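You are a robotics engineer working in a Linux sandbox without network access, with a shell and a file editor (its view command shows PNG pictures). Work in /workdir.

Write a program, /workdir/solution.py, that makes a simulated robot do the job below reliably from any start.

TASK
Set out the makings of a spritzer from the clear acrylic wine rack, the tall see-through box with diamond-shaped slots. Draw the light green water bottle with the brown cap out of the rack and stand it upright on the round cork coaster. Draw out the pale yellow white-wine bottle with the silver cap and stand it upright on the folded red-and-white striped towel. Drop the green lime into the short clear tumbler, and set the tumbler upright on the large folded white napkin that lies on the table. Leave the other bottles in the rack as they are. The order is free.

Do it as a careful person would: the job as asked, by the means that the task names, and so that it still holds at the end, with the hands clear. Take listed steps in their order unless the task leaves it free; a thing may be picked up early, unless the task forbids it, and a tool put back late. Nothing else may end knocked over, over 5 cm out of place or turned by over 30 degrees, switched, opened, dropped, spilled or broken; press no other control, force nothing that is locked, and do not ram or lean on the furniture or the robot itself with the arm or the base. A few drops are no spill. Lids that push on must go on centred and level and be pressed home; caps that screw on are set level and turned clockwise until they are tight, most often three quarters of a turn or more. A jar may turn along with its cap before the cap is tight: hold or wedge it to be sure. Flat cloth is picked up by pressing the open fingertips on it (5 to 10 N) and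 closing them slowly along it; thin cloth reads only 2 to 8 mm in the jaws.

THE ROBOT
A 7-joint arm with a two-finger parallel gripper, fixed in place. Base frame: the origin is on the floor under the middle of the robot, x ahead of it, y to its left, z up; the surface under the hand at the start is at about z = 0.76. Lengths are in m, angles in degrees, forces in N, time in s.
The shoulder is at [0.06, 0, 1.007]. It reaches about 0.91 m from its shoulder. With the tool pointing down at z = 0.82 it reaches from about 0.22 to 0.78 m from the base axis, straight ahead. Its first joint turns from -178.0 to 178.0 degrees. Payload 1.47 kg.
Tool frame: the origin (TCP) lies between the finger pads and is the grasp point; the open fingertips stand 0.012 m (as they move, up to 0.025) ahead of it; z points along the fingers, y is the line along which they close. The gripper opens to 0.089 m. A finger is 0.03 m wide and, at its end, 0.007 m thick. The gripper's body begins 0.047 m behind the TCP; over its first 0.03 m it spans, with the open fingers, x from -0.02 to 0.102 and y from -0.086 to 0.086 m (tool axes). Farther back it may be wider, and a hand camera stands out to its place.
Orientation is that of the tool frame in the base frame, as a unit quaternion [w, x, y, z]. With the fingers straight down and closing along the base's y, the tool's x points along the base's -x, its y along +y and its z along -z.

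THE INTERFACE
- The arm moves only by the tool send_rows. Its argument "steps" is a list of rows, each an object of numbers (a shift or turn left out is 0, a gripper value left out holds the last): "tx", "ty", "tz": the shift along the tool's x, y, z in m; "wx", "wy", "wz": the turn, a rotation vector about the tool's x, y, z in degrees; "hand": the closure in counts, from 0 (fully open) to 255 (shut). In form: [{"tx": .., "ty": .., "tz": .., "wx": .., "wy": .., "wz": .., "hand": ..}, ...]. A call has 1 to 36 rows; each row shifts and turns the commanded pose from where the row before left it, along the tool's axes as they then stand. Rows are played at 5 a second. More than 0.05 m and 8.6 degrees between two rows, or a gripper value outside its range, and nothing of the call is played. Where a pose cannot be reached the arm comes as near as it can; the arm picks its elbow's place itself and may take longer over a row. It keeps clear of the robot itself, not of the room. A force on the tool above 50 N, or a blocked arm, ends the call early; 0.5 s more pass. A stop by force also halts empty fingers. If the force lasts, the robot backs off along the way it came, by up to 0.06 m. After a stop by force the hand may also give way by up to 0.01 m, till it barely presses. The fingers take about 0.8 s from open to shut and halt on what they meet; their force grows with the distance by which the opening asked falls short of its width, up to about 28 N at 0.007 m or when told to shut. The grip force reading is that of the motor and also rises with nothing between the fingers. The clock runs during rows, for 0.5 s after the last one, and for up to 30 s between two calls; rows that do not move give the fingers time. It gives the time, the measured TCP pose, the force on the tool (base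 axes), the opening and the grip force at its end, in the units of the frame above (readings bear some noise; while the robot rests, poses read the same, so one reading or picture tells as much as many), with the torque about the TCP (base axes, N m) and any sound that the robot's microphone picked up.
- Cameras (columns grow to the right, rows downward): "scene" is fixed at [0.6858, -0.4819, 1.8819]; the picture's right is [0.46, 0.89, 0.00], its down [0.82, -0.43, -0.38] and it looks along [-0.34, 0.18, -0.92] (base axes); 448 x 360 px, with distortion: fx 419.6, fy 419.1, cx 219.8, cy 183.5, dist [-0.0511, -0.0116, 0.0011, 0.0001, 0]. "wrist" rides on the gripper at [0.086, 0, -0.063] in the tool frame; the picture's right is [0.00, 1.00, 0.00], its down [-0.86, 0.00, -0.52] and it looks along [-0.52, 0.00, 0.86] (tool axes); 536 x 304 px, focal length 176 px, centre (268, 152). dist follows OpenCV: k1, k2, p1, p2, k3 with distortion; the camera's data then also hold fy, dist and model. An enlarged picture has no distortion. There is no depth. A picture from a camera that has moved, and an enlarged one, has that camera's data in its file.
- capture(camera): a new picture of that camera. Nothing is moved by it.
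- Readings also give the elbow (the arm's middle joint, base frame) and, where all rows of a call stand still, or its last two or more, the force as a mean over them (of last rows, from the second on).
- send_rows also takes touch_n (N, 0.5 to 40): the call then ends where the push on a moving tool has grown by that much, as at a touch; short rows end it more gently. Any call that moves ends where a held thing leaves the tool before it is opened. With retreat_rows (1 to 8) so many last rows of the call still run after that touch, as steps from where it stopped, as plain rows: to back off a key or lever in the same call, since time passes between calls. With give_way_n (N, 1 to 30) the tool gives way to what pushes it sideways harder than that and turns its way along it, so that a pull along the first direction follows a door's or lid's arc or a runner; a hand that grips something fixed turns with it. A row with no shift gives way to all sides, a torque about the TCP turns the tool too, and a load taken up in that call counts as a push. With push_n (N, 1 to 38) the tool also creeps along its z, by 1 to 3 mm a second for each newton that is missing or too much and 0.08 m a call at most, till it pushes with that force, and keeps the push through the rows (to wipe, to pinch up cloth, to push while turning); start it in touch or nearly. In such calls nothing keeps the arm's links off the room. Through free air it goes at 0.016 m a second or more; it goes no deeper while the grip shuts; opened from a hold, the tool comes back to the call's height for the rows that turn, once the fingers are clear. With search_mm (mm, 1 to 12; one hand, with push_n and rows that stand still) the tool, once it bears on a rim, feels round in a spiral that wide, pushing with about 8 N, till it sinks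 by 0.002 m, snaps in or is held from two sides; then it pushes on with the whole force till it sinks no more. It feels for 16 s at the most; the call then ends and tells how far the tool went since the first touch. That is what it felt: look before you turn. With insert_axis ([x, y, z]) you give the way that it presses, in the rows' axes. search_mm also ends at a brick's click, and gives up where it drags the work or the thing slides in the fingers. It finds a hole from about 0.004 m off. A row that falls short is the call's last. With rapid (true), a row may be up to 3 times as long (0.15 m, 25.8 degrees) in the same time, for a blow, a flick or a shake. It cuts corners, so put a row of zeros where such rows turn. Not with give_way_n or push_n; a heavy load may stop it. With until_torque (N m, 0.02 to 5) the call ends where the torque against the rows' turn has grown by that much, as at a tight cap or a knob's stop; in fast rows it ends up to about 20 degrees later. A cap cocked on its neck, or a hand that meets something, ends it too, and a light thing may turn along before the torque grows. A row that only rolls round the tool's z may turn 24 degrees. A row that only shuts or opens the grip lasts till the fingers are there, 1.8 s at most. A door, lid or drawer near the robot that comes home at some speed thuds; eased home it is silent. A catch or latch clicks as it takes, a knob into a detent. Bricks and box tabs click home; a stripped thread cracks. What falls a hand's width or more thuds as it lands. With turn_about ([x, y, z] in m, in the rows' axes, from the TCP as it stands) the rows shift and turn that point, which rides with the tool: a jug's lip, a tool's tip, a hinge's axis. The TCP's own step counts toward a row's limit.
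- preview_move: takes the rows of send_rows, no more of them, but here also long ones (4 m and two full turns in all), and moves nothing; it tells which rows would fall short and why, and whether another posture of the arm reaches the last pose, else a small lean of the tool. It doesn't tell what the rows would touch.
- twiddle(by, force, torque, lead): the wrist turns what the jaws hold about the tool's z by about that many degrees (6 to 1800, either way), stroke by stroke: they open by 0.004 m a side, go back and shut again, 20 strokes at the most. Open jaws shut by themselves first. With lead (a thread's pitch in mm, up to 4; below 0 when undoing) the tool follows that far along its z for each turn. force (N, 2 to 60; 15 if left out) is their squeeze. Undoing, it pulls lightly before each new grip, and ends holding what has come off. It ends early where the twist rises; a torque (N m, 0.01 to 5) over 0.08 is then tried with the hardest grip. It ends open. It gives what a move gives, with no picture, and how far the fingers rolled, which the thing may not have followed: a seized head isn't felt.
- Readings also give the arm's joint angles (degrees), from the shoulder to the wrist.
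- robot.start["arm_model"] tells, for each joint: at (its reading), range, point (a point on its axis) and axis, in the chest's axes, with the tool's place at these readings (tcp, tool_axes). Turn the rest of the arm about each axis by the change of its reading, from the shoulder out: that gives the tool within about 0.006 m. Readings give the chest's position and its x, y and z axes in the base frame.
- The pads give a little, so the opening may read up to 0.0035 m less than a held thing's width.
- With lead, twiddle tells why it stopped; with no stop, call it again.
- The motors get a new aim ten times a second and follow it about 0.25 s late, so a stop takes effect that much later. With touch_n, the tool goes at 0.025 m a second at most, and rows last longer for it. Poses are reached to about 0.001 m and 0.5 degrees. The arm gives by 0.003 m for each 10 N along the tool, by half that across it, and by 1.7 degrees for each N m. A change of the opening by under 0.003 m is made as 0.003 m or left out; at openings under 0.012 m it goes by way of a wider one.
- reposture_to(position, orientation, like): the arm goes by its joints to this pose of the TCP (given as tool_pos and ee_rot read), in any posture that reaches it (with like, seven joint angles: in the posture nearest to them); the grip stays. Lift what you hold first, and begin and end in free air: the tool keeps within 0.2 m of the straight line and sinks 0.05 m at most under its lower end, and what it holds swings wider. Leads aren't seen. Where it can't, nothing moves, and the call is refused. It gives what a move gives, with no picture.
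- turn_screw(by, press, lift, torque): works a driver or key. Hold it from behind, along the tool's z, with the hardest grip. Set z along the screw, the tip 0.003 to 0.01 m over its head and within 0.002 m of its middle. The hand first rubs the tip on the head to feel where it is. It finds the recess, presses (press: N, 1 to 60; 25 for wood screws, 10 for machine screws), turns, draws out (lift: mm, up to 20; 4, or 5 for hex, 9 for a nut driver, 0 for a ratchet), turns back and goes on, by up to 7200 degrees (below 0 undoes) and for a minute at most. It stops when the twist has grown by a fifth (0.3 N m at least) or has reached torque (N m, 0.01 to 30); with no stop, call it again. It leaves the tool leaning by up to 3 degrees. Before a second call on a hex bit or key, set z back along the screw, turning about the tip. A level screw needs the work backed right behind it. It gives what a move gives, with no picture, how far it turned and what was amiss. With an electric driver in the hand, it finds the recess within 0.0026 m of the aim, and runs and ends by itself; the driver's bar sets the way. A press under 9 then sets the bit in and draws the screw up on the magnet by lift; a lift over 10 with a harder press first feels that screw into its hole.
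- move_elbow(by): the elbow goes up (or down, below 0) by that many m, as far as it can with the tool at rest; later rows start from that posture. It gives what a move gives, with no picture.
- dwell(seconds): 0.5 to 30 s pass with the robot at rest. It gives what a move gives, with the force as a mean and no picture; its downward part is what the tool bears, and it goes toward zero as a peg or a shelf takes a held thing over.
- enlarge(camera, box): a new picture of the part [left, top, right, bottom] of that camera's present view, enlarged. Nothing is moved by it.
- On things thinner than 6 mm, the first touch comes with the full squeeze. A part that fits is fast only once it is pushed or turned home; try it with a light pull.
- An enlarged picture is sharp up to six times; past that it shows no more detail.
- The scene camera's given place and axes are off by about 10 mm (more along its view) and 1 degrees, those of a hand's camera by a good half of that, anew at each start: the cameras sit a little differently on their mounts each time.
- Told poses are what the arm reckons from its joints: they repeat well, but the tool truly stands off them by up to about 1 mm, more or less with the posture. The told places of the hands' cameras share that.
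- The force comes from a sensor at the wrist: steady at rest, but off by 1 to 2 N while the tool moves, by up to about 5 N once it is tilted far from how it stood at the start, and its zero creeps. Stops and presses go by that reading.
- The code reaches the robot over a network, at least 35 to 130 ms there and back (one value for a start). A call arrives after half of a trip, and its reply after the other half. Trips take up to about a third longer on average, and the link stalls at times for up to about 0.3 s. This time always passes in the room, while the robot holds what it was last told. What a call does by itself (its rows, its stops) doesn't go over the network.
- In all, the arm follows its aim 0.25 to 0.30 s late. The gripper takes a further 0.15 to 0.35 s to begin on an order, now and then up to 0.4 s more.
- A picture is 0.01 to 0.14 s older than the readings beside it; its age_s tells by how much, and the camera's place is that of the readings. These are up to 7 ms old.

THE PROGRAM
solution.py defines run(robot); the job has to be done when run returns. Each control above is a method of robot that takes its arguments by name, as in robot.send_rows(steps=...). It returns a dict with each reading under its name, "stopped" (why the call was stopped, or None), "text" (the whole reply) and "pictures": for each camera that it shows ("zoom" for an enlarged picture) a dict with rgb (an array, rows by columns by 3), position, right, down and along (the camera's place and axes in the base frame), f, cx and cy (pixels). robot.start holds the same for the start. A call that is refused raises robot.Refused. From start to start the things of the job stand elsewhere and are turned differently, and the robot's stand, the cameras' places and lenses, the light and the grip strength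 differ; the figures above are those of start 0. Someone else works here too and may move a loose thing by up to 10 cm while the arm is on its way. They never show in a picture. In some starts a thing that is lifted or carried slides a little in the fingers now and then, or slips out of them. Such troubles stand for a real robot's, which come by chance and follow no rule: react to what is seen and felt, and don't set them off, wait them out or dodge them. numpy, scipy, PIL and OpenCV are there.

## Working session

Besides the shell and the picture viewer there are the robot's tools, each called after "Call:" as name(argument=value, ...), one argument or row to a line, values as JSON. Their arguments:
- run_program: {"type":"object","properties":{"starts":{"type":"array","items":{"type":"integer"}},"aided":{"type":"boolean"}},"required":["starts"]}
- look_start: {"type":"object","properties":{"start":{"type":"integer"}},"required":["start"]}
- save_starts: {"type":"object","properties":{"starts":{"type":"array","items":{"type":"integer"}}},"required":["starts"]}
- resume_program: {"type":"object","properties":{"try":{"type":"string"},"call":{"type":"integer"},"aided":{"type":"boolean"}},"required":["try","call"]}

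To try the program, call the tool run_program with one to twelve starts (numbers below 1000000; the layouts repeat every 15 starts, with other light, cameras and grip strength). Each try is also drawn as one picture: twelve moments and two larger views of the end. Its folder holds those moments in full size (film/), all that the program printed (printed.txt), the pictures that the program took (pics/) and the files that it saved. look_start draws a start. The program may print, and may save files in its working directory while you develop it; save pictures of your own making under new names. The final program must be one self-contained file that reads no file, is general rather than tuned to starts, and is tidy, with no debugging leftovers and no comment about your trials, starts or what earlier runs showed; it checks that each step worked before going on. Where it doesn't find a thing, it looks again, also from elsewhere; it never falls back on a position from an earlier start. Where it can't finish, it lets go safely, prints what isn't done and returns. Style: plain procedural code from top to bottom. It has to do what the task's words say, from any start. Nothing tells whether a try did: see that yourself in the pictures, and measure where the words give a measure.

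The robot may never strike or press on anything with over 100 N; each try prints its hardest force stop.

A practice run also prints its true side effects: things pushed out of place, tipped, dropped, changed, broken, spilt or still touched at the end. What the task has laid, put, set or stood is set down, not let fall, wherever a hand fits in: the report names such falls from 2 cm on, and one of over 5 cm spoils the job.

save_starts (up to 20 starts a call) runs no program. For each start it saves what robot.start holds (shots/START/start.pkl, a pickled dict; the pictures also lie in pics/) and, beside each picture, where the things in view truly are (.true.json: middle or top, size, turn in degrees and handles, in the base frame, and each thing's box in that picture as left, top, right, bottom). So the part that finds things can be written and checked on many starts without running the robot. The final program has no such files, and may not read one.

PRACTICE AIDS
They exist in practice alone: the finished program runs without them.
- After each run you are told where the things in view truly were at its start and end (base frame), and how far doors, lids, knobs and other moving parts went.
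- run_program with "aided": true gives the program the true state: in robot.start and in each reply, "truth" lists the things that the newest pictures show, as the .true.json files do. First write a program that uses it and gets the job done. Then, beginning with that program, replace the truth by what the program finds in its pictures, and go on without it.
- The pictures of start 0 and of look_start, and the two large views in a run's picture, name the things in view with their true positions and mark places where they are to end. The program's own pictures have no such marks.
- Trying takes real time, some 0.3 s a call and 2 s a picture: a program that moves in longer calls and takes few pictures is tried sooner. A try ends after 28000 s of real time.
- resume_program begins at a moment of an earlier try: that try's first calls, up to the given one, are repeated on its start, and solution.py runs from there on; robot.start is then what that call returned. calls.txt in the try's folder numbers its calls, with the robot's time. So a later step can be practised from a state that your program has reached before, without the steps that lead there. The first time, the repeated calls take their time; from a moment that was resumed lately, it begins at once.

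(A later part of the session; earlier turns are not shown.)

View /workdir/tmp/v.png

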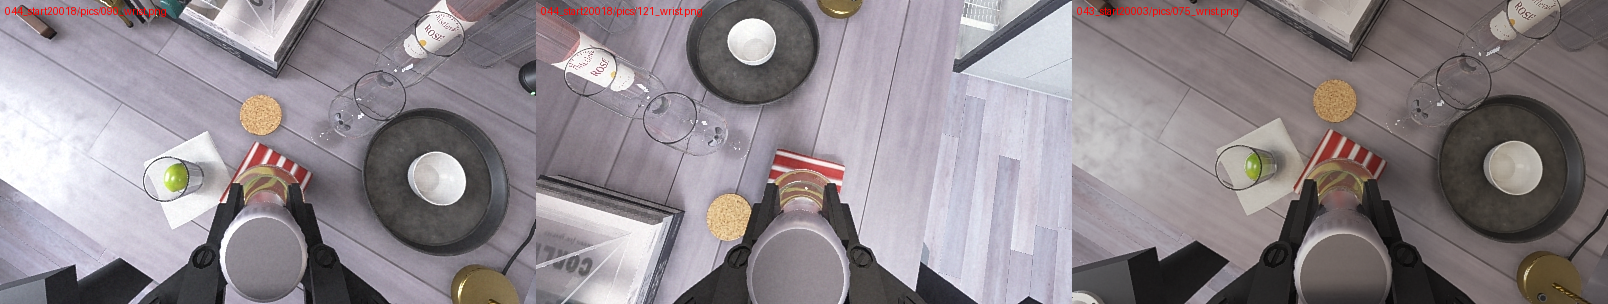

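Call:
resume_program(
  try="044_start20018",
  call=69,
  aided=true,
)

```text
start 20018: the program ran to its end; ended at 175 s after 1 calls; force stops 0; side effects: wine white is still touched; wine white/cap is still touched; picture: runs/045_start20018/film.png
truly, at the start (base frame, m): mineral water bottle middle [0.613, -0.725, 1.128], turned 45.0 degrees; coaster middle [0.4, -0.69, 0.763], turned -93.0 degrees; lime middle [0.438, -0.273, 0.783], turned -24.0 degrees; tumbler middle [0.674, -0.118, 0.806], turned 116.0 degrees; folded napkin middle [0.296, -0.497, 0.763], turned -77.0 degrees; white wine bottle middle [0.722, -0.618, 1.128], turned 45.0 degrees; folded tea towel middle [0.231, -0.66, 0.772], turned -135.0 degrees; screw cap middle [0.62, -0.516, 1.127], turned 45.0 degrees; screw cap middle [0.518, -0.63, 1.127], turned 45.0 degrees; screw cap middle [0.579, -0.582, 0.9], turned 45.0 degrees; foil capsule middle [0.523, -0.635, 0.979], turned 45.0 degrees; record brush middle [0.771, -0.205, 0.771], turned -143.0 degrees
truly, at the end (base frame, m): mineral water bottle middle [0.613, -0.725, 1.128], turned 45.0 degrees; coaster middle [0.4, -0.69, 0.763], turned -93.0 degrees; lime middle [0.302, -0.486, 0.803], turned -35.0 degrees; tumbler middle [0.298, -0.496, 0.812], turned 142.0 degrees; folded napkin middle [0.296, -0.497, 0.763], turned -77.0 degrees; white wine bottle middle [0.234, -0.662, 0.951], turned -7.0 degrees; folded tea towel middle [0.231, -0.66, 0.772], turned -135.0 degrees; screw cap middle [0.233, -0.66, 1.096], turned -7.0 degrees; wine glass middle [0.318, -0.827, 0.862], turned -135.0 degrees; screw cap middle [0.518, -0.63, 1.127], turned 45.0 degrees; foil capsule middle [0.523, -0.635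, 0.979], turned 45.0 degrees; wine glass middle [0.378, -0.93, 0.862], turned -135.0 degrees; screw cap middle [0.578, -0.582, 0.9], turned 45.0 degrees; black-labelled wine bottle middle [0.612, -0.724, 0.979], turned 45.0 degrees
truly, parts that move: power and volume knob turns from 0 (shut) to 240 (open) degrees: 0 at the start, 0 to 0 on the way, 0 at the end; speed knob turns from 0 (shut) to 60 (open) degrees: 60 at the start, 60 to 60 on the way, 60 at the end
{'time': 174.9, 'tool_pos': [0.2301, -0.6591, 1.0663], 'ee_rot': [0.041, 0.938, -0.122, 0.323], 'contact_force': [-0.7, -0.9, -13.3], 'wrist_torque': [0.08, -0.15, 0.13], 'gripper_width': 0.0284, 'gripper_force': 28.4}
white wine bottle [0.234, -0.661, 0.951] 0
screw cap [0.234, -0.66, 1.096] 0
```

Call:
resume_program(
  try="044_start20018",
  call=68,
  aided=true,
)

```text
start 20018: the program ran to its end; ended at 169 s after 1 calls; force stops 0; side effects: wine white is still touched; picture: runs/046_start20018/film.png
truly, at the start (base frame, m): mineral water bottle middle [0.613, -0.725, 1.128], turned 45.0 degrees; coaster middle [0.4, -0.69, 0.763], turned -93.0 degrees; lime middle [0.438, -0.273, 0.783], turned -24.0 degrees; tumbler middle [0.674, -0.118, 0.806], turned 116.0 degrees; folded napkin middle [0.296, -0.497, 0.763], turned -77.0 degrees; white wine bottle middle [0.722, -0.618, 1.128], turned 45.0 degrees; folded tea towel middle [0.231, -0.66, 0.772], turned -135.0 degrees; screw cap middle [0.62, -0.516, 1.127], turned 45.0 degrees; screw cap middle [0.518, -0.63, 1.127], turned 45.0 degrees; screw cap middle [0.579, -0.582, 0.9], turned 45.0 degrees; foil capsule middle [0.523, -0.635, 0.979], turned 45.0 degrees; record brush middle [0.771, -0.205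, 0.771], turned -143.0 degrees
truly, at the end (base frame, m): mineral water bottle middle [0.613, -0.725, 1.128], turned 45.0 degrees; coaster middle [0.4, -0.69, 0.763], turned -93.0 degrees; lime middle [0.302, -0.486, 0.803], turned -35.0 degrees; tumbler middle [0.298, -0.496, 0.812], turned 142.0 degrees; folded napkin middle [0.296, -0.497, 0.763], turned -77.0 degrees; white wine bottle middle [0.43, -0.327, 1.103], turned 48.0 degrees; folded tea towel middle [0.231, -0.66, 0.772], turned -135.0 degrees; screw cap middle [0.432, -0.329, 1.248], turned 48.0 degrees; screw cap middle [0.518, -0.63, 1.127], turned 45.0 degrees; foil capsule middle [0.523, -0.635, 0.979], turned 45.0 degrees; screw cap middle [0.578, -0.582, 0.9], turned 45.0 degrees; bottle opener middle [0.866, -0.406, 1.247], turned -60.0 degrees
truly, parts that move: power and volume knob turns from 0 (shut) to 240 (open) degrees: 0 at the start, 0 to 0 on the way, 0 at the end; speed knob turns from 0 (shut) to 60 (open) degrees: 60 at the start, 60 to 60 on the way, 60 at the end
{'time': 168.4, 'tool_pos': [0.4283, -0.3303, 1.2155], 'ee_rot': [-0.125, 0.873, 0.362, 0.301], 'contact_force': [-0.2, -0.2, -12.2], 'wrist_torque': [-0.03, -0.01, 0.01], 'gripper_width': 0.0288, 'gripper_force': 28.4}
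white wine bottle [0.43, -0.327, 1.103] 1
screw cap [0.432, -0.329, 1.248] 1
```

Call:
resume_program(
  try="044_start20018",
  call=67,
  aided=true,
)

```text
start 20018: the program ran to its end; ended at 161 s after 1 calls; force stops 0; side effects: wine white is still touched; picture: runs/047_start20018/film.png
truly, at the start (base frame, m): mineral water bottle middle [0.613, -0.725, 1.128], turned 45.0 degrees; coaster middle [0.4, -0.69, 0.763], turned -93.0 degrees; lime middle [0.438, -0.273, 0.783], turned -24.0 degrees; tumbler middle [0.674, -0.118, 0.806], turned 116.0 degrees; folded napkin middle [0.296, -0.497, 0.763], turned -77.0 degrees; white wine bottle middle [0.722, -0.618, 1.128], turned 45.0 degrees; folded tea towel middle [0.231, -0.66, 0.772], turned -135.0 degrees; screw cap middle [0.62, -0.516, 1.127], turned 45.0 degrees; screw cap middle [0.518, -0.63, 1.127], turned 45.0 degrees; screw cap middle [0.579, -0.582, 0.9], turned 45.0 degrees; foil capsule middle [0.523, -0.635, 0.979], turned 45.0 degrees; record brush middle [0.771, -0.205, 0.771], turned -143.0 degrees
truly, at the end (base frame, m): mineral water bottle middle [0.613, -0.725, 1.128], turned 45.0 degrees; coaster middle [0.4, -0.69, 0.763], turned -93.0 degrees; lime middle [0.302, -0.486, 0.803], turned -35.0 degrees; tumbler middle [0.298, -0.496, 0.812], turned 142.0 degrees; folded napkin middle [0.296, -0.497, 0.763], turned -77.0 degrees; white wine bottle middle [0.624, -0.517, 1.23], turned 47.0 degrees; folded tea towel middle [0.231, -0.66, 0.772], turned -135.0 degrees; screw cap middle [0.548, -0.446, 1.331], turned 47.0 degrees; screw cap middle [0.518, -0.63, 1.127], turned 45.0 degrees; cocktail napkin middle [0.734, -0.681, 1.321], its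 own corners [[0.732, -0.609, 1.319], [0.73, -0.609, 1.32], [0.73, -0.611, 1.32], [0.732, -0.61, 1.321]], 26% lying open; marble board middle [0.692, -0.724, 1.312], turned -133.0 degrees; bottle opener middle [0.866, -0.406, 1.247], turned -60.0 degrees; cocktail napkin middle [0.65, -0.765, 1.321], its own corners [[0.648, -0.692, 1.319], [0.646, -0.692, 1.32], [0.646, -0.694, 1.32], [0.649, -0.694, 1.321]], 26% lying open; acrylic wine rack middle [0.703, -0.706, 1.072], turned -135.0 degrees; foil capsule middle [0.523, -0.635, 0.979], turned 45.0 degrees; screw cap middle [0.578, -0.582, 0.9], turned 45.0 degrees
truly, parts that move: power and volume knob turns from 0 (shut) to 240 (open) degrees: 0 at the start, 0 to 0 on the way, 0 at the end; speed knob turns from 0 (shut) to 60 (open) degrees: 60 at the start, 60 to 60 on the way, 60 at the end
{'time': 160.5, 'tool_pos': [0.5622, -0.4635, 1.3076], 'ee_rot': [0.248, 0.744, 0.453, 0.424], 'contact_force': [-1.3, -0.8, -13.3], 'wrist_torque': [0.92, 0.7, 0.13], 'gripper_width': 0.03, 'gripper_force': 28.2}
white wine bottle [0.624, -0.517, 1.23] 46
```

Call:
resume_program(
  try="044_start20018",
  call=78,
  aided=true,
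)

```text
start 20018: the program ran to its end; ended at 187 s after 1 calls; force stops 0; side effects: wine white is still touched; picture: runs/048_start20018/film.png
truly, at the start (base frame, m): mineral water bottle middle [0.613, -0.725, 1.128], turned 45.0 degrees; coaster middle [0.4, -0.69, 0.763], turned -93.0 degrees; lime middle [0.438, -0.273, 0.783], turned -24.0 degrees; tumbler middle [0.674, -0.118, 0.806], turned 116.0 degrees; folded napkin middle [0.296, -0.497, 0.763], turned -77.0 degrees; white wine bottle middle [0.722, -0.618, 1.128], turned 45.0 degrees; folded tea towel middle [0.231, -0.66, 0.772], turned -135.0 degrees; screw cap middle [0.62, -0.516, 1.127], turned 45.0 degrees; screw cap middle [0.518, -0.63, 1.127], turned 45.0 degrees; screw cap middle [0.579, -0.582, 0.9], turned 45.0 degrees; foil capsule middle [0.523, -0.635, 0.979], turned 45.0 degrees; record brush middle [0.771, -0.205, 0.771], turned -143.0 degrees
truly, at the end (base frame, m): mineral water bottle middle [0.613, -0.725, 1.128], turned 45.0 degrees; coaster middle [0.4, -0.69, 0.763], turned -93.0 degrees; lime middle [0.302, -0.486, 0.803], turned -35.0 degrees; tumbler middle [0.298, -0.496, 0.812], turned 142.0 degrees; folded napkin middle [0.296, -0.497, 0.763], turned -77.0 degrees; white wine bottle middle [0.234, -0.664, 0.931], turned -11.0 degrees; folded tea towel middle [0.231, -0.66, 0.771], turned -135.0 degrees; screw cap middle [0.233, -0.664, 1.076], turned -11.0 degrees; wine glass middle [0.318, -0.827, 0.862], turned -135.0 degrees; screw cap middle [0.518, -0.63, 1.127], turned 45.0 degrees; foil capsule middle [0.523, -0.635, 0.979], turned 45.0 degrees; wine glass middle [0.378, -0.93, 0.862], turned -135.0 degrees; screw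 cap middle [0.578, -0.582, 0.9], turned 45.0 degrees; black-labelled wine bottle middle [0.612, -0.724, 0.979], turned 45.0 degrees; dip dish middle [0.163, -1.011, 0.784], turned -135.0 degrees
{'time': 186.6, 'tool_pos': [0.2289, -0.6624, 1.045], 'ee_rot': [0.043, 0.936, -0.122, 0.327], 'contact_force': [-0.9, -2.3, -0.6], 'wrist_torque': [0.14, -0.28, 0.13], 'gripper_width': 0.0284, 'gripper_force': 27.9}
white wine bottle [0.234, -0.664, 0.931] 0
screw cap [0.233, -0.664, 1.076] 0
```

Call:
resume_program(
  try="044_start20018",
  call=80,
  aided=true,
)

```text
start 20018: the program ran to its end; ended at 190 s after 1 calls; force stops 0; side effects: wine white is still touched; picture: runs/049_start20018/film.png
truly, at the start (base frame, m): mineral water bottle middle [0.613, -0.725, 1.128], turned 45.0 degrees; coaster middle [0.4, -0.69, 0.763], turned -93.0 degrees; lime middle [0.438, -0.273, 0.783], turned -24.0 degrees; tumbler middle [0.674, -0.118, 0.806], turned 116.0 degrees; folded napkin middle [0.296, -0.497, 0.763], turned -77.0 degrees; white wine bottle middle [0.722, -0.618, 1.128], turned 45.0 degrees; folded tea towel middle [0.231, -0.66, 0.772], turned -135.0 degrees; screw cap middle [0.62, -0.516, 1.127], turned 45.0 degrees; screw cap middle [0.518, -0.63, 1.127], turned 45.0 degrees; screw cap middle [0.579, -0.582, 0.9], turned 45.0 degrees; foil capsule middle [0.523, -0.635, 0.979], turned 45.0 degrees; record brush middle [0.771, -0.205, 0.771], turned -143.0 degrees
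truly, at the end (base frame, m): mineral water bottle middle [0.613, -0.725, 1.128], turned 45.0 degrees; coaster middle [0.4, -0.69, 0.763], turned -93.0 degrees; lime middle [0.302, -0.486, 0.803], turned -35.0 degrees; tumbler middle [0.298, -0.496, 0.812], turned 142.0 degrees; folded napkin middle [0.296, -0.497, 0.763], turned -77.0 degrees; white wine bottle middle [0.234, -0.667, 0.929], turned -11.0 degrees; folded tea towel middle [0.232, -0.659, 0.771], turned -135.0 degrees; screw cap middle [0.233, -0.67, 1.074], turned -11.0 degrees; wine glass middle [0.318, -0.827, 0.862], turned -135.0 degrees; foil capsule middle [0.523, -0.635, 0.979], turned 45.0 degrees; screw cap middle [0.518, -0.63, 1.127], turned 45.0 degrees; wine glass middle [0.378, -0.93, 0.862], turned -135.0 degrees; screw cap middle [0.578, -0.582, 0.9], turned 45.0 degrees; black-labelled wine bottle middle [0.612, -0.724, 0.979], turned 45.0 degrees; dip dish middle [0.163, -1.011, 0.784], turned -135.0 degrees
{'time': 189.6, 'tool_pos': [0.2304, -0.6634, 1.0411], 'ee_rot': [0.045, 0.936, -0.122, 0.327], 'contact_force': [-1.0, -2.3, 0.3], 'wrist_torque': [-0.14, -0.19, 0.04], 'gripper_width': 0.0368, 'gripper_force': 1.4}
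white wine bottle [0.234, -0.667, 0.929] 1
screw cap [0.233, -0.67, 1.074] 1
```

Call:
resume_program(
  try="044_start20018",
  call=83,
  aided=true,
)

```text
start 20018: the program ran to its end; ended at 195 s after 1 calls; force stops 0; side effects: none; picture: runs/050_start20018/film.png
truly, at the start (base frame, m): mineral water bottle middle [0.613, -0.725, 1.128], turned 45.0 degrees; coaster middle [0.4, -0.69, 0.763], turned -93.0 degrees; lime middle [0.438, -0.273, 0.783], turned -24.0 degrees; tumbler middle [0.674, -0.118, 0.806], turned 116.0 degrees; folded napkin middle [0.296, -0.497, 0.763], turned -77.0 degrees; white wine bottle middle [0.722, -0.618, 1.128], turned 45.0 degrees; folded tea towel middle [0.231, -0.66, 0.772], turned -135.0 degrees; screw cap middle [0.62, -0.516, 1.127], turned 45.0 degrees; screw cap middle [0.518, -0.63, 1.127], turned 45.0 degrees; screw cap middle [0.579, -0.582, 0.9], turned 45.0 degrees; foil capsule middle [0.523, -0.635, 0.979], turned 45.0 degrees; record brush middle [0.771, -0.205, 0.771], turned -143.0 degrees
truly, at the end (base frame, m): mineral water bottle middle [0.613, -0.725, 1.128], turned 45.0 degrees; coaster middle [0.4, -0.69, 0.763], turned -93.0 degrees; lime middle [0.302, -0.486, 0.803], turned -35.0 degrees; tumbler middle [0.298, -0.496, 0.812], turned 142.0 degrees; folded napkin middle [0.296, -0.497, 0.763], turned -77.0 degrees; white wine bottle middle [0.229, -0.669, 0.926], turned -11.0 degrees; folded tea towel middle [0.231, -0.659, 0.77], turned -135.0 degrees; screw cap middle [0.224, -0.674, 1.071], turned -11.0 degrees; wine glass middle [0.318, -0.827, 0.862], turned -135.0 degrees; foil capsule middle [0.523, -0.635, 0.979], turned 45.0 degrees;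 screw cap middle [0.518, -0.63, 1.127], turned 45.0 degrees; wine glass middle [0.378, -0.93, 0.862], turned -135.0 degrees; screw cap middle [0.578, -0.582, 0.9], turned 45.0 degrees; black-labelled wine bottle middle [0.612, -0.724, 0.979], turned 45.0 degrees; dip dish middle [0.163, -1.011, 0.784], turned -135.0 degrees
{'time': 194.2, 'tool_pos': [0.2302, -0.6634, 1.0368], 'ee_rot': [0.044, 0.937, -0.122, 0.326], 'contact_force': [-0.8, -0.9, -1.3], 'wrist_torque': [0.08, -0.18, 0.13], 'gripper_width': 0.0888, 'gripper_force': 0.0}
white wine bottle [0.229, -0.669, 0.926] 3
screw cap [0.224, -0.674, 1.071] 3
```

```bash
cd /workdir && cat solution.py && md5sum tmp/final_b.py && cat final.sh && grep -n "def let_go" -A60 src/p5_steps.py
```

```text
def run(robot):
    s = robot.start
    print({k: s[k] for k in ("time", "tool_pos", "ee_rot", "contact_force", "wrist_torque", "gripper_width", "gripper_force")})
    r = robot.capture(camera="wrist")
    for t in r["truth"]:
        if t["name"] in ("white wine bottle",) or t["name"] == "screw cap" and t["centre"][2] > 1.05 and t["tilt"] < 45:
            print(t["name"], t["centre"], t["tilt"])
e4d815cc8c3ba3d0e7b3f9a0cddfa649  tmp/final_b.py
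#!/bin/bash
cd /workdir/src; cat p0_head.py p1_arm.py p2_move.py p3_see.py p4_look.py p4_plan.py p5_steps.py | grep -vE '^\s*(DBG|log\(|seen_log\(|trace\()' > ../solution.py
139:def let_go(job):
140-    """Open and back off. A bottle is loosened bit by bit, and followed down if its cap hangs on a pad."""
141-    standing = job["reply"]["contact_force"][2]
142-    for _ in range(3 if job["held"] in BOTTLES else 0):
143-        loosen(job, 0.008)
144-        for _ in range(3):
145-            if job["reply"]["contact_force"][2] < standing - 4:
146-                move(job, raised(job["pose"], -0.004))
147-    released(job)
148-    set_jaws(job, OPEN)
149-    move(job, backed_off(job["pose"], 0.08))
150-
151-
152-def drop_lime(job):
153-    """Lower the lime into the tumbler's mouth till the fingertips are just above the rim, and let it fall."""
154-    above = job["pose"]
155-    if move(job, raised(above, -HOVER), 0.004, touch_n=2.5):
156-        move(job, above)
157-        raise Setback("the lime met the tumbler's rim")
158-    loosen(job, 0.016)
159-    released(job)
160-    move(job, raised(above, 0.04))
161-    set_jaws(job, OPEN)
162-
163-
164-def put_aside(job, grip):
165-    """Stand the held thing on a free part of the table, or failing that right where it is."""
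166-    for spot in bare_spots(job)[:8]:
167-        grades, (path,) = plan_carry(job, job["held"], grip, job["q"][None], job["pose"], spot)
168-        if grades[0] > 0:
169-            with suppress(Setback):
170-                carry(job, path)
171-            break
172-    if job["held"]:
173-        lower(job, job["pose"][0][2] - TABLE - grip["over"] + 0.02)
174-        let_go(job)
175-
176-
177-def deliver(job, name):
178-    """Take a thing to its goal, and see that it is there."""
179-    goal = THINGS[name]["goal"]
180-    for thing in (goal, name):
181-        if thing in job["missing"]:
182-            require(job, thing)
183-    if in_place(job, name):
184-        return
185-    grip = pick_up(job, name)
186-    try:
187-        bring(job, name, grip)
188-        if name == "lime":
189-            drop_lime(job)
190-        elif lower(job, HOVER + 0.03):
191-            let_go(job)
192-        else:
193-            raise Setback(f"the {name} met nothing to stand on")
194-    finally:
195-        if job["held"]:
196-            put_aside(job, grip)
197-    pictures = [take_picture(job)]
198-    if not locate(job, name, pictures):
199-        require(job, name)
```

Call:
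resume_program(
  try="044_start20018",
  call=84,
  aided=true,
)

```text
start 20018: the program ran to its end; ended at 196 s after 1 calls; force stops 0; side effects: none; picture: runs/051_start20018/film.png
truly, at the start (base frame, m): mineral water bottle middle [0.613, -0.725, 1.128], turned 45.0 degrees; coaster middle [0.4, -0.69, 0.763], turned -93.0 degrees; lime middle [0.438, -0.273, 0.783], turned -24.0 degrees; tumbler middle [0.674, -0.118, 0.806], turned 116.0 degrees; folded napkin middle [0.296, -0.497, 0.763], turned -77.0 degrees; white wine bottle middle [0.722, -0.618, 1.128], turned 45.0 degrees; folded tea towel middle [0.231, -0.66, 0.772], turned -135.0 degrees; screw cap middle [0.62, -0.516, 1.127], turned 45.0 degrees; screw cap middle [0.518, -0.63, 1.127], turned 45.0 degrees; screw cap middle [0.579, -0.582, 0.9], turned 45.0 degrees; foil capsule middle [0.523, -0.635, 0.979], turned 45.0 degrees; record brush middle [0.771, -0.205, 0.771], turned -143.0 degrees
truly, at the end (base frame, m): mineral water bottle middle [0.613, -0.725, 1.128], turned 45.0 degrees; coaster middle [0.4, -0.69, 0.763], turned -93.0 degrees; lime middle [0.302, -0.486, 0.803], turned -35.0 degrees; tumbler middle [0.298, -0.496, 0.812], turned 142.0 degrees; folded napkin middle [0.296, -0.497, 0.763], turned -77.0 degrees; white wine bottle middle [0.229, -0.669, 0.926], turned -11.0 degrees; folded tea towel middle [0.231, -0.659, 0.77], turned -135.0 degrees; screw cap middle [0.224, -0.674, 1.071], turned -11.0 degrees; wine glass middle [0.318, -0.827, 0.862], turned -135.0 degrees; screw cap middle [0.518, -0.63, 1.127], turned 45.0 degrees; foil capsule middle [0.523, -0.635, 0.979], turned 45.0 degrees; wine glass middle [0.378, -0.93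, 0.862], turned -135.0 degrees; screw cap middle [0.578, -0.582, 0.9], turned 45.0 degrees
{'time': 196.1, 'tool_pos': [0.1823, -0.6501, 1.0996], 'ee_rot': [0.045, 0.936, -0.122, 0.326], 'contact_force': [-0.7, -1.1, -1.7], 'wrist_torque': [0.1, -0.21, 0.14], 'gripper_width': 0.0888, 'gripper_force': 0.1}
white wine bottle [0.229, -0.669, 0.926] 3
screw cap [0.224, -0.674, 1.071] 3
```

```bash
cd /workdir && cp solution.py tmp/probe.py && ls -d */ | head -30; d=$(find . -type d -name "044_start20018" | head -1); echo $d; sed -n 72,100p $d/calls.txt | cut -c1-260
```

```text
__pycache__/
pics/
runs/
shots/
src/
start0/
tmp/
./runs/044_start20018
72 178.7 s send_rows
73 181.2 s send_rows
74 182.5 s send_rows
75 183.4 s send_rows
76 184.6 s send_rows
77 185.4 s send_rows
78 186.7 s send_rows
79 188.8 s send_rows
80 189.7 s send_rows
81 190.9 s send_rows
82 192.1 s send_rows
83 193.6 s send_rows
84 196.2 s send_rows
85 196.3 s capture
86 198.9 s send_rows
87 199.1 s capture
88 202.1 s send_rows
89 202.2 s capture
90 205.9 s send_rows
91 206.1 s capture
92 207.4 s send_rows
93 207.5 s capture
94 211.4 s send_rows
95 213.2 s send_rows
96 215.6 s send_rows
97 217.6 s send_rows
98 217.7 s capture
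99 219.9 s send_rows
100 221.2 s send_rows
```

```bash
cd /workdir && ./final.sh && md5sum solution.py && cat runs/044_start20018/printed.txt && ls runs/044_start20018/pics | tr '\n' ' ' && sed -n 100,140p runs/044_start20018/calls.txt | tr '\n' ';' && sed -n 195,260p src/p5_steps.py
```

```text
e4d815cc8c3ba3d0e7b3f9a0cddfa649  solution.py
Setback: the tumbler slipped out of the jaws.
Setback: the white-wine bottle ended beside its place.
000_scene.json 000_scene.png 000_wrist.json 000_wrist.png 003_wrist.json 003_wrist.png 005_wrist.json 005_wrist.png 008_wrist.json 008_wrist.png 010_wrist.json 010_wrist.png 011_scene.json 011_scene.png 013_wrist.json 013_wrist.png 016_wrist.json 016_wrist.png 019_wrist.json 019_wrist.png 021_wrist.json 021_wrist.png 031_wrist.json 031_wrist.png 034_wrist.json 034_wrist.png 036_wrist.json 036_wrist.png 043_wrist.json 043_wrist.png 054_wrist.json 054_wrist.png 058_wrist.json 058_wrist.png 061_wrist.json 061_wrist.png 068_wrist.json 068_wrist.png 075_wrist.json 075_wrist.png 079_wrist.json 079_wrist.png 082_wrist.json 082_wrist.png 090_wrist.json 090_wrist.png 107_wrist.json 107_wrist.png 109_wrist.json 109_wrist.png 111_wrist.json 111_wrist.png 113_wrist.json 113_wrist.png 116_wrist.json 116_wrist.png 121_wrist.json 121_wrist.png 137_wrist.json 137_wrist.png 140_wrist.json 140_wrist.png 142_wrist.json 142_wrist.png 149_wrist.json 149_wrist.png 165_wrist.json 165_wrist.png 167_wrist.json 167_wrist.png 169_wrist.json 169_wrist.png 171_wrist.json 171_wrist.png 174_wrist.json 174_wrist.png 100 221.2 s send_rows;101 224.4 s send_rows;102 225.7 s send_rows;103 226.5 s send_rows;104 227.8 s send_rows;105 228.6 s send_rows;106 229.9 s send_rows;107 233.1 s send_rows;108 234.3 s send_rows;109 235.6 s send_rows;110 237.0 s send_rows;111 238.9 s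 send_rows;112 239.0 s capture;113 245.7 s send_rows;114 245.8 s capture;115 246.9 s send_rows;116 247.0 s capture;117 250.9 s send_rows;118 253.3 s send_rows;119 261.4 s send_rows;120 267.6 s send_rows;121 272.1 s send_rows;122 272.3 s capture;123 274.7 s send_rows;124 276.0 s send_rows;125 278.7 s send_rows;126 279.9 s send_rows;127 280.7 s send_rows;128 281.9 s send_rows;129 282.8 s send_rows;130 284.0 s send_rows;131 287.4 s send_rows;132 288.8 s send_rows;133 290.1 s send_rows;134 291.6 s send_rows;135 293.5 s send_rows;136 293.6 s capture;137 297.0 s send_rows;138 297.2 s capture;139 299.6 s send_rows;140 299.7 s capture;        if job["held"]:
            put_aside(job, grip)
    pictures = [take_picture(job)]
    if not locate(job, name, pictures):
        require(job, name)
    else:
        locate(job, goal, pictures)
    if not in_place(job, name):
        raise Setback(f"the {name} ended beside its place")


def run(robot):
    job = {"robot": robot, "arm": arm_model(robot.start), "seen": {}, "missing": set(THINGS), "held": None, "seed": 0}
    note(job, robot.start, measured_pose(robot.start))
    try:
        get_bearings(job)
        for _ in range(3):
            for name in ORDER:
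                for _ in range(3):
                    try:
                        deliver(job, name)
                    except Setback as trouble:
                        print(f"Setback: {trouble}.")
            inspect(job)
            if all(in_place(job, name) for name in ORDER):
                break
    except Setback as trouble:
        print(f"Given up: {trouble}.")
    for name in ORDER:
        if not in_place(job, name):
            print(f"Not done: the {name} is not at the {THINGS[name]['goal']}.")
```

```bash
cd /workdir && cat src/p4_look.py
```

```text
# ---------------------------------------------------------------- looking
# job["seen"] tells for each thing where it is "at": the middle of its foot, with its "angle", or for
# a bottle the top of its cap, with the direction "along" which its foot lies. job["missing"] names
# the things that have to be looked for, though the arm still keeps clear of their old places.

def take_picture(job, camera="wrist"):
    picture = job["robot"].capture(camera=camera)["pictures"][camera]
    return dict(picture, tool=measured_pose(job["reply"]))


def pictures_from(job, poses):
    """Visit each of the poses that the arm can get to, and take a picture there."""
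    for pose in poses:
        if go(job, pose):
            yield take_picture(job)


def vantages(job, places, aside=0):
    """Tool poses from (azimuth off the rack, distance, height over the table, heading, pitch)."""
    ahead = azimuth(job["arm"]["ahead"]) + rad(aside)
    return [(heading(ahead + rad(off)) * distance + UP * (TABLE + height), tool_axes(ahead + rad(facing), rad(pitch)))
            for off, distance, height, facing, pitch in places]


def racked(job, name):
    return name in BOTTLES and name in job["seen"] and job["seen"][name]["along"][2] > -0.5


def in_place(job, name):
    """Whether a thing was last seen upright on or in its goal."""
    seen, goal = job["seen"], THINGS[name]["goal"]
    if {name, goal} & job["missing"] or racked(job, name):
        return False
    return apart(seen[name]["at"], seen[goal]["at"]) < THINGS[goal]["within"]


def ground(job, point):
    """The point at the level of what lies on the table there."""
    for name in MATS:
        if name in job["seen"] and apart(point, job["seen"][name]["at"]) < THINGS[name]["radius"]:
            return np.r_[point[:2], TABLE + THINGS[name]["height"]]
    return np.r_[point[:2], TABLE]


def find(job, name, views, reach):
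    """The score and the place of a thing's best fit within reach of where it was last seen."""
    last = job["seen"].get(name)
    if racked(job, name):
        depths = np.linspace(-1, 1, 41) * min(reach, 0.04) if len(views) > 1 else [0.0]
        return find_cap(name, views, last["at"], last["along"], min(reach, 0.03), depths)
    if name in BOTTLES:
        depths = np.arange(-0.012, 0.013, 0.004) if reach > NEARBY else [0.0]
        return find_cap(name, views, last["at"], -UP, min(reach, ASTRAY), depths)
    centre = last["at"] if last else job["rack"][0] - job["rack"][1][:, 0] * 0.3
    if name in MATS or not last:
        centre = np.r_[centre[:2], TABLE]
    else:
        centre = ground(job, centre) + UP * 0.012 * (name == "lime" and in_place(job, name))
    return find_lime(job, views, centre, reach) if name == "lime" else find_outline(job, name, views, centre, reach)


def sighting(job, name, views, reach):
    """By how much a thing shows more clearly than it has to, and where. A new place needs more proof."""
    fits = []
    for within, doubt in [(reach, 0.15)] + [(NEARBY, 0)] * (name in job["seen"]):
        score, found = find(job, name, views, within)
        fits.append((score - THINGS[name]["sure"] - doubt, found))
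    return max(fits, key=lambda fit: fit[0])


def locate(job, name, pictures, reach=ASTRAY):
    """Note where the pictures show a thing, if they do. For a mat that shows poorly, the fixed camera helps."""
    margin, found = sighting(job, name, [read(job, picture, name) for picture in pictures], reach)
    seen_log(job, name, margin, found, pictures)
    if margin < 0.04 and name in MATS and "scene shift" in job:
        view = read_scene(job, take_picture(job, "scene"), name, job["scene shift"])
        other, place = sighting(job, name, [view], reach)
        seen_log(job, name, other, place, [])
        if other > margin:
            unmoved = name in job["seen"] and apart(place["at"], job["seen"][name]["at"]) < 0.012
            margin, found = other, job["seen"][name] if unmoved else place
    if margin > 0:
        job["seen"][name] = found
        job["missing"].discard(name)
    return margin > 0


def look_again(job, name):
    return locate(job, name, [take_picture(job)])


def rack_pictures(job):
    """Pairs of pictures of the rack's top row, from the front left and the front right."""
    face, (into, left, _) = job["rack"][0], job["rack"][1].T
    for distance, height, pitch in ((0.29, 0.03, 15), (0.26, 0.07, 25), (0.33, 0.02, 25)):
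        pair = list(pictures_from(job, [(face - into * distance + left * 0.12 * side + UP * height,
                                         tool_axes(azimuth(into) - rad(15) * side, rad(pitch))) for side in (1, -1)]))
        if len(pair) == 2:
            yield pair


def table_pictures(job, name):
    """Time and again the last few pictures of a tour: round a thing's last place, then over the table."""
    poses, pictures = vantages(job, TABLE_VIEWS + SEARCH_VIEWS), []
    if name in job["seen"]:
        place = job["seen"][name]["at"]
        poses[:0] = [backed_off((place, tool_axes(azimuth(place) + rad(swing), rad(45))), distance)
                     for swing, distance in ((20, 0.2), (-20, 0.2), (0, 0.3))]
    for picture in pictures_from(job, poses):
        pictures = pictures[-2:] + [picture]
        yield pictures


def search(job, name):
    """Look for a thing from one place after another, till it shows."""
    job["missing"].add(name)
    tour = rack_pictures(job) if racked(job, name) else table_pictures(job, name)
    return any(locate(job, name, pictures, ANYWHERE) for pictures in tour)


def in_sight(job, pose, name):
    """The share of a thing's outline that the camera would see with the tool at a pose."""
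    (position, axes), told = pose, job["robot"].start["pictures"]["wrist"]
    origin, turned = measured_pose(job["robot"].start)
    moved = {key: axes @ turned.T @ told[key] for key in ("right", "down", "along")}
    view = as_view(dict(told, position=position + axes @ turned.T @ (told["position"] - origin), **moved), job["mount"])
    rim = outline(name, job["seen"][name]["angle"])[0][None]
    points = job["seen"][name]["at"] + np.dstack([rim.real, rim.imag, np.full(rim.shape, THINGS[name]["height"])])
    pixels = np.float32(project(view, points))
    return cv2.remap(clear_part(job, view, pose, name), pixels, None, cv2.INTER_LINEAR).mean()


def set_rack(job, caps, into):
    """Note the two bottles' caps and the rack's frame."""
    job["seen"].update({name: {"at": caps[name], "along": into} for name in BOTTLES})
    face = np.mean([caps[name] + into * THINGS[name]["out"] for name in BOTTLES], 0)
    job["rack"] = face, np.column_stack([into, np.cross(UP, into), UP])


def find_rack(job, pictures):
    """Find the water bottle from above, and the wine bottle in the slot beside it."""
    for picture in pictures:
        view = read(job, picture, WATER)
        score, water = find_water_bottle(job, view)
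        into = water["along"]
        beside = [water["at"] + into * (THINGS[WATER]["out"] - THINGS[WINE]["out"]) + np.cross(UP, into) * offset
                  for offset in (SLOT_PITCH, -SLOT_PITCH)]
        yellow = [yellowness(view, top, into) for top in beside]
        log('rack', score, yellow, water)
        if score > 0.45 and max(yellow) > 0.25:
            return set_rack(job, {WATER: water["at"], WINE: beside[np.argmax(yellow)]}, into)
    raise Setback("the two bottles don't show in the rack")


def measure_rack(job):
    """Measure the brown cap, then the silver one beside it. The line between them gives the rack's turn."""
    into, left, _ = job["rack"][1].T
    for pair in rack_pictures(job):
        caps, scores, shift = {}, [], 0
        for name, reach in ((WATER, 0.04), (WINE, 0.02)):
            views, rough = [read(job, picture, name) for picture in pair], job["seen"][name]["at"]
            score, found = find_cap(name, views, rough + shift, into, 0.75 * reach, np.arange(-reach, reach, 0.002))
            seen_log(job, name, score - 0.4, found, pair)
            caps[name], shift = found["at"], found["at"] - rough
            scores.append(score - THINGS[name]["sure"])
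        across = caps[WINE] - caps[WATER] + into * (THINGS[WINE]["out"] - THINGS[WATER]["out"])
        if min(scores) > 0 and abs(np.linalg.norm(across) - SLOT_PITCH) < 0.006:
            job["missing"] -= set(BOTTLES)
            return set_rack(job, caps, heading(azimuth(np.cross(across * (across @ left), UP))))
    raise Setback("the bottles' caps can't be measured")


def align_scene(job):
    """Find how far the fixed camera is off, from the mats that both cameras show."""
    view = read_scene(job, take_picture(job, "scene"), None, 0)
    fits = {name: find(job, name, [view], 0.07) for name in MATS if name in job["seen"]}
    shifts = [job["seen"][name]["at"] - found["at"] for name, (score, found) in fits.items() if score > 0.65]
    log('scene', [round(f[0],2) for f in fits.values()], np.array(shifts).round(3).tolist())
    if shifts:
        job["scene shift"] = np.mean(shifts, 0)


def survey(job, aside):
    """Calibrate the cameras and find the rack, its two bottles and the things on the table, all afresh."""
    pictures = list(pictures_from(job, vantages(job, TABLE_VIEWS + RACK_VIEWS[:1], aside)))
    if len(pictures) < 2:
        raise Setback("the arm can't get a view of the table")
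    job.update(mount=np.zeros(6), seen={}, missing=set(THINGS))
    job.pop("scene shift", None)
    of_table = pictures[:-1]
    job["table colour"] = np.median([picture["rgb"][60:180] for picture in of_table], axis=(0, 1, 2))
    calibrate(job, pictures, [])
    find_rack(job, chain(pictures[-1:], pictures_from(job, vantages(job, RACK_VIEWS[1:]))))
    calibrate(job, pictures, [name for name in ("coaster", "napkin") if locate(job, name, of_table, ANYWHERE)])
    unseen = [name for name in (*MATS, "tumbler", "lime") if not locate(job, name, of_table, ANYWHERE)]
    align_scene(job)
    for name in unseen:
        if not locate(job, name, of_table, ANYWHERE):
            search(job, name)
    measure_rack(job)


def get_bearings(job):
    """Survey the place, and if that fails, again from a little to either side."""
    for aside in (0, 8, -8):
        try:
            return survey(job, aside)
        except Setback as trouble:
            print(f"Setback: {trouble}.")
    raise Setback("the rack and its bottles can't be made out")


def inspect(job):
    """Look over the table once more. A mat that a thing stands on may be too well hidden to show."""
    pictures = list(pictures_from(job, vantages(job, TABLE_VIEWS)))
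    for name in (*ORDER, *MATS):
        if not racked(job, name):
            if not (pictures and locate(job, name, pictures)) and name not in MATS:
                search(job, name)
```

```bash
cd /workdir && ls runs/051_start20018/pics; for f in 090 107 109 111 113 116; do python3 -c "
import json;d=json.load(open('runs/044_start20018/pics/${f}_wrist.json'));print('$f',d['position'],d['along'])"; done; for f in runs/051_start20018/pics/*wrist.json; do python3 -c "
import json;d=json.load(open('$f'));print('$f',d['position'],d['along'])"; done
```

```text
112_wrist.json
112_wrist.png
090 [0.2582, -0.6669, 1.1682] [0.1166, -0.0291, -0.9928]
107 [0.2106, -0.6578, 1.2034] [0.1218, -0.0296, -0.9921]
109 [0.153, -0.5662, 1.3238] [0.1466, -0.185, -0.9717]
111 [0.2329, -0.5376, 1.3229] [-0.0039, -0.2421, -0.9703]
113 [0.2301, -0.716, 1.2319] [-0.0603, -0.1052, -0.9926]
116 [0.2243, -0.7263, 1.207] [-0.0607, -0.106, -0.9926]
runs/051_start20018/pics/112_wrist.json [0.2102, -0.6571, 1.2018] [0.1218, -0.0352, -0.9919]
```

```bash
cd /workdir && python3 -c "
from PIL import Image
a=[Image.open(p).convert('RGB') for p in ['runs/044_start20018/pics/107_wrist.png','runs/051_start20018/pics/112_wrist.png','runs/044_start20018/pics/109_wrist.png','runs/044_start20018/pics/111_wrist.png']]
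W,H=a[0].size
im=Image.new('RGB',(2*W,2*H))
for i,x in enumerate(a): im.paste(x,((i%2)*W,(i//2)*H))
im.resize((3*W,3*H),Image.LANCZOS).save('tmp/cmp.png')"
```

```text
(no output)
```

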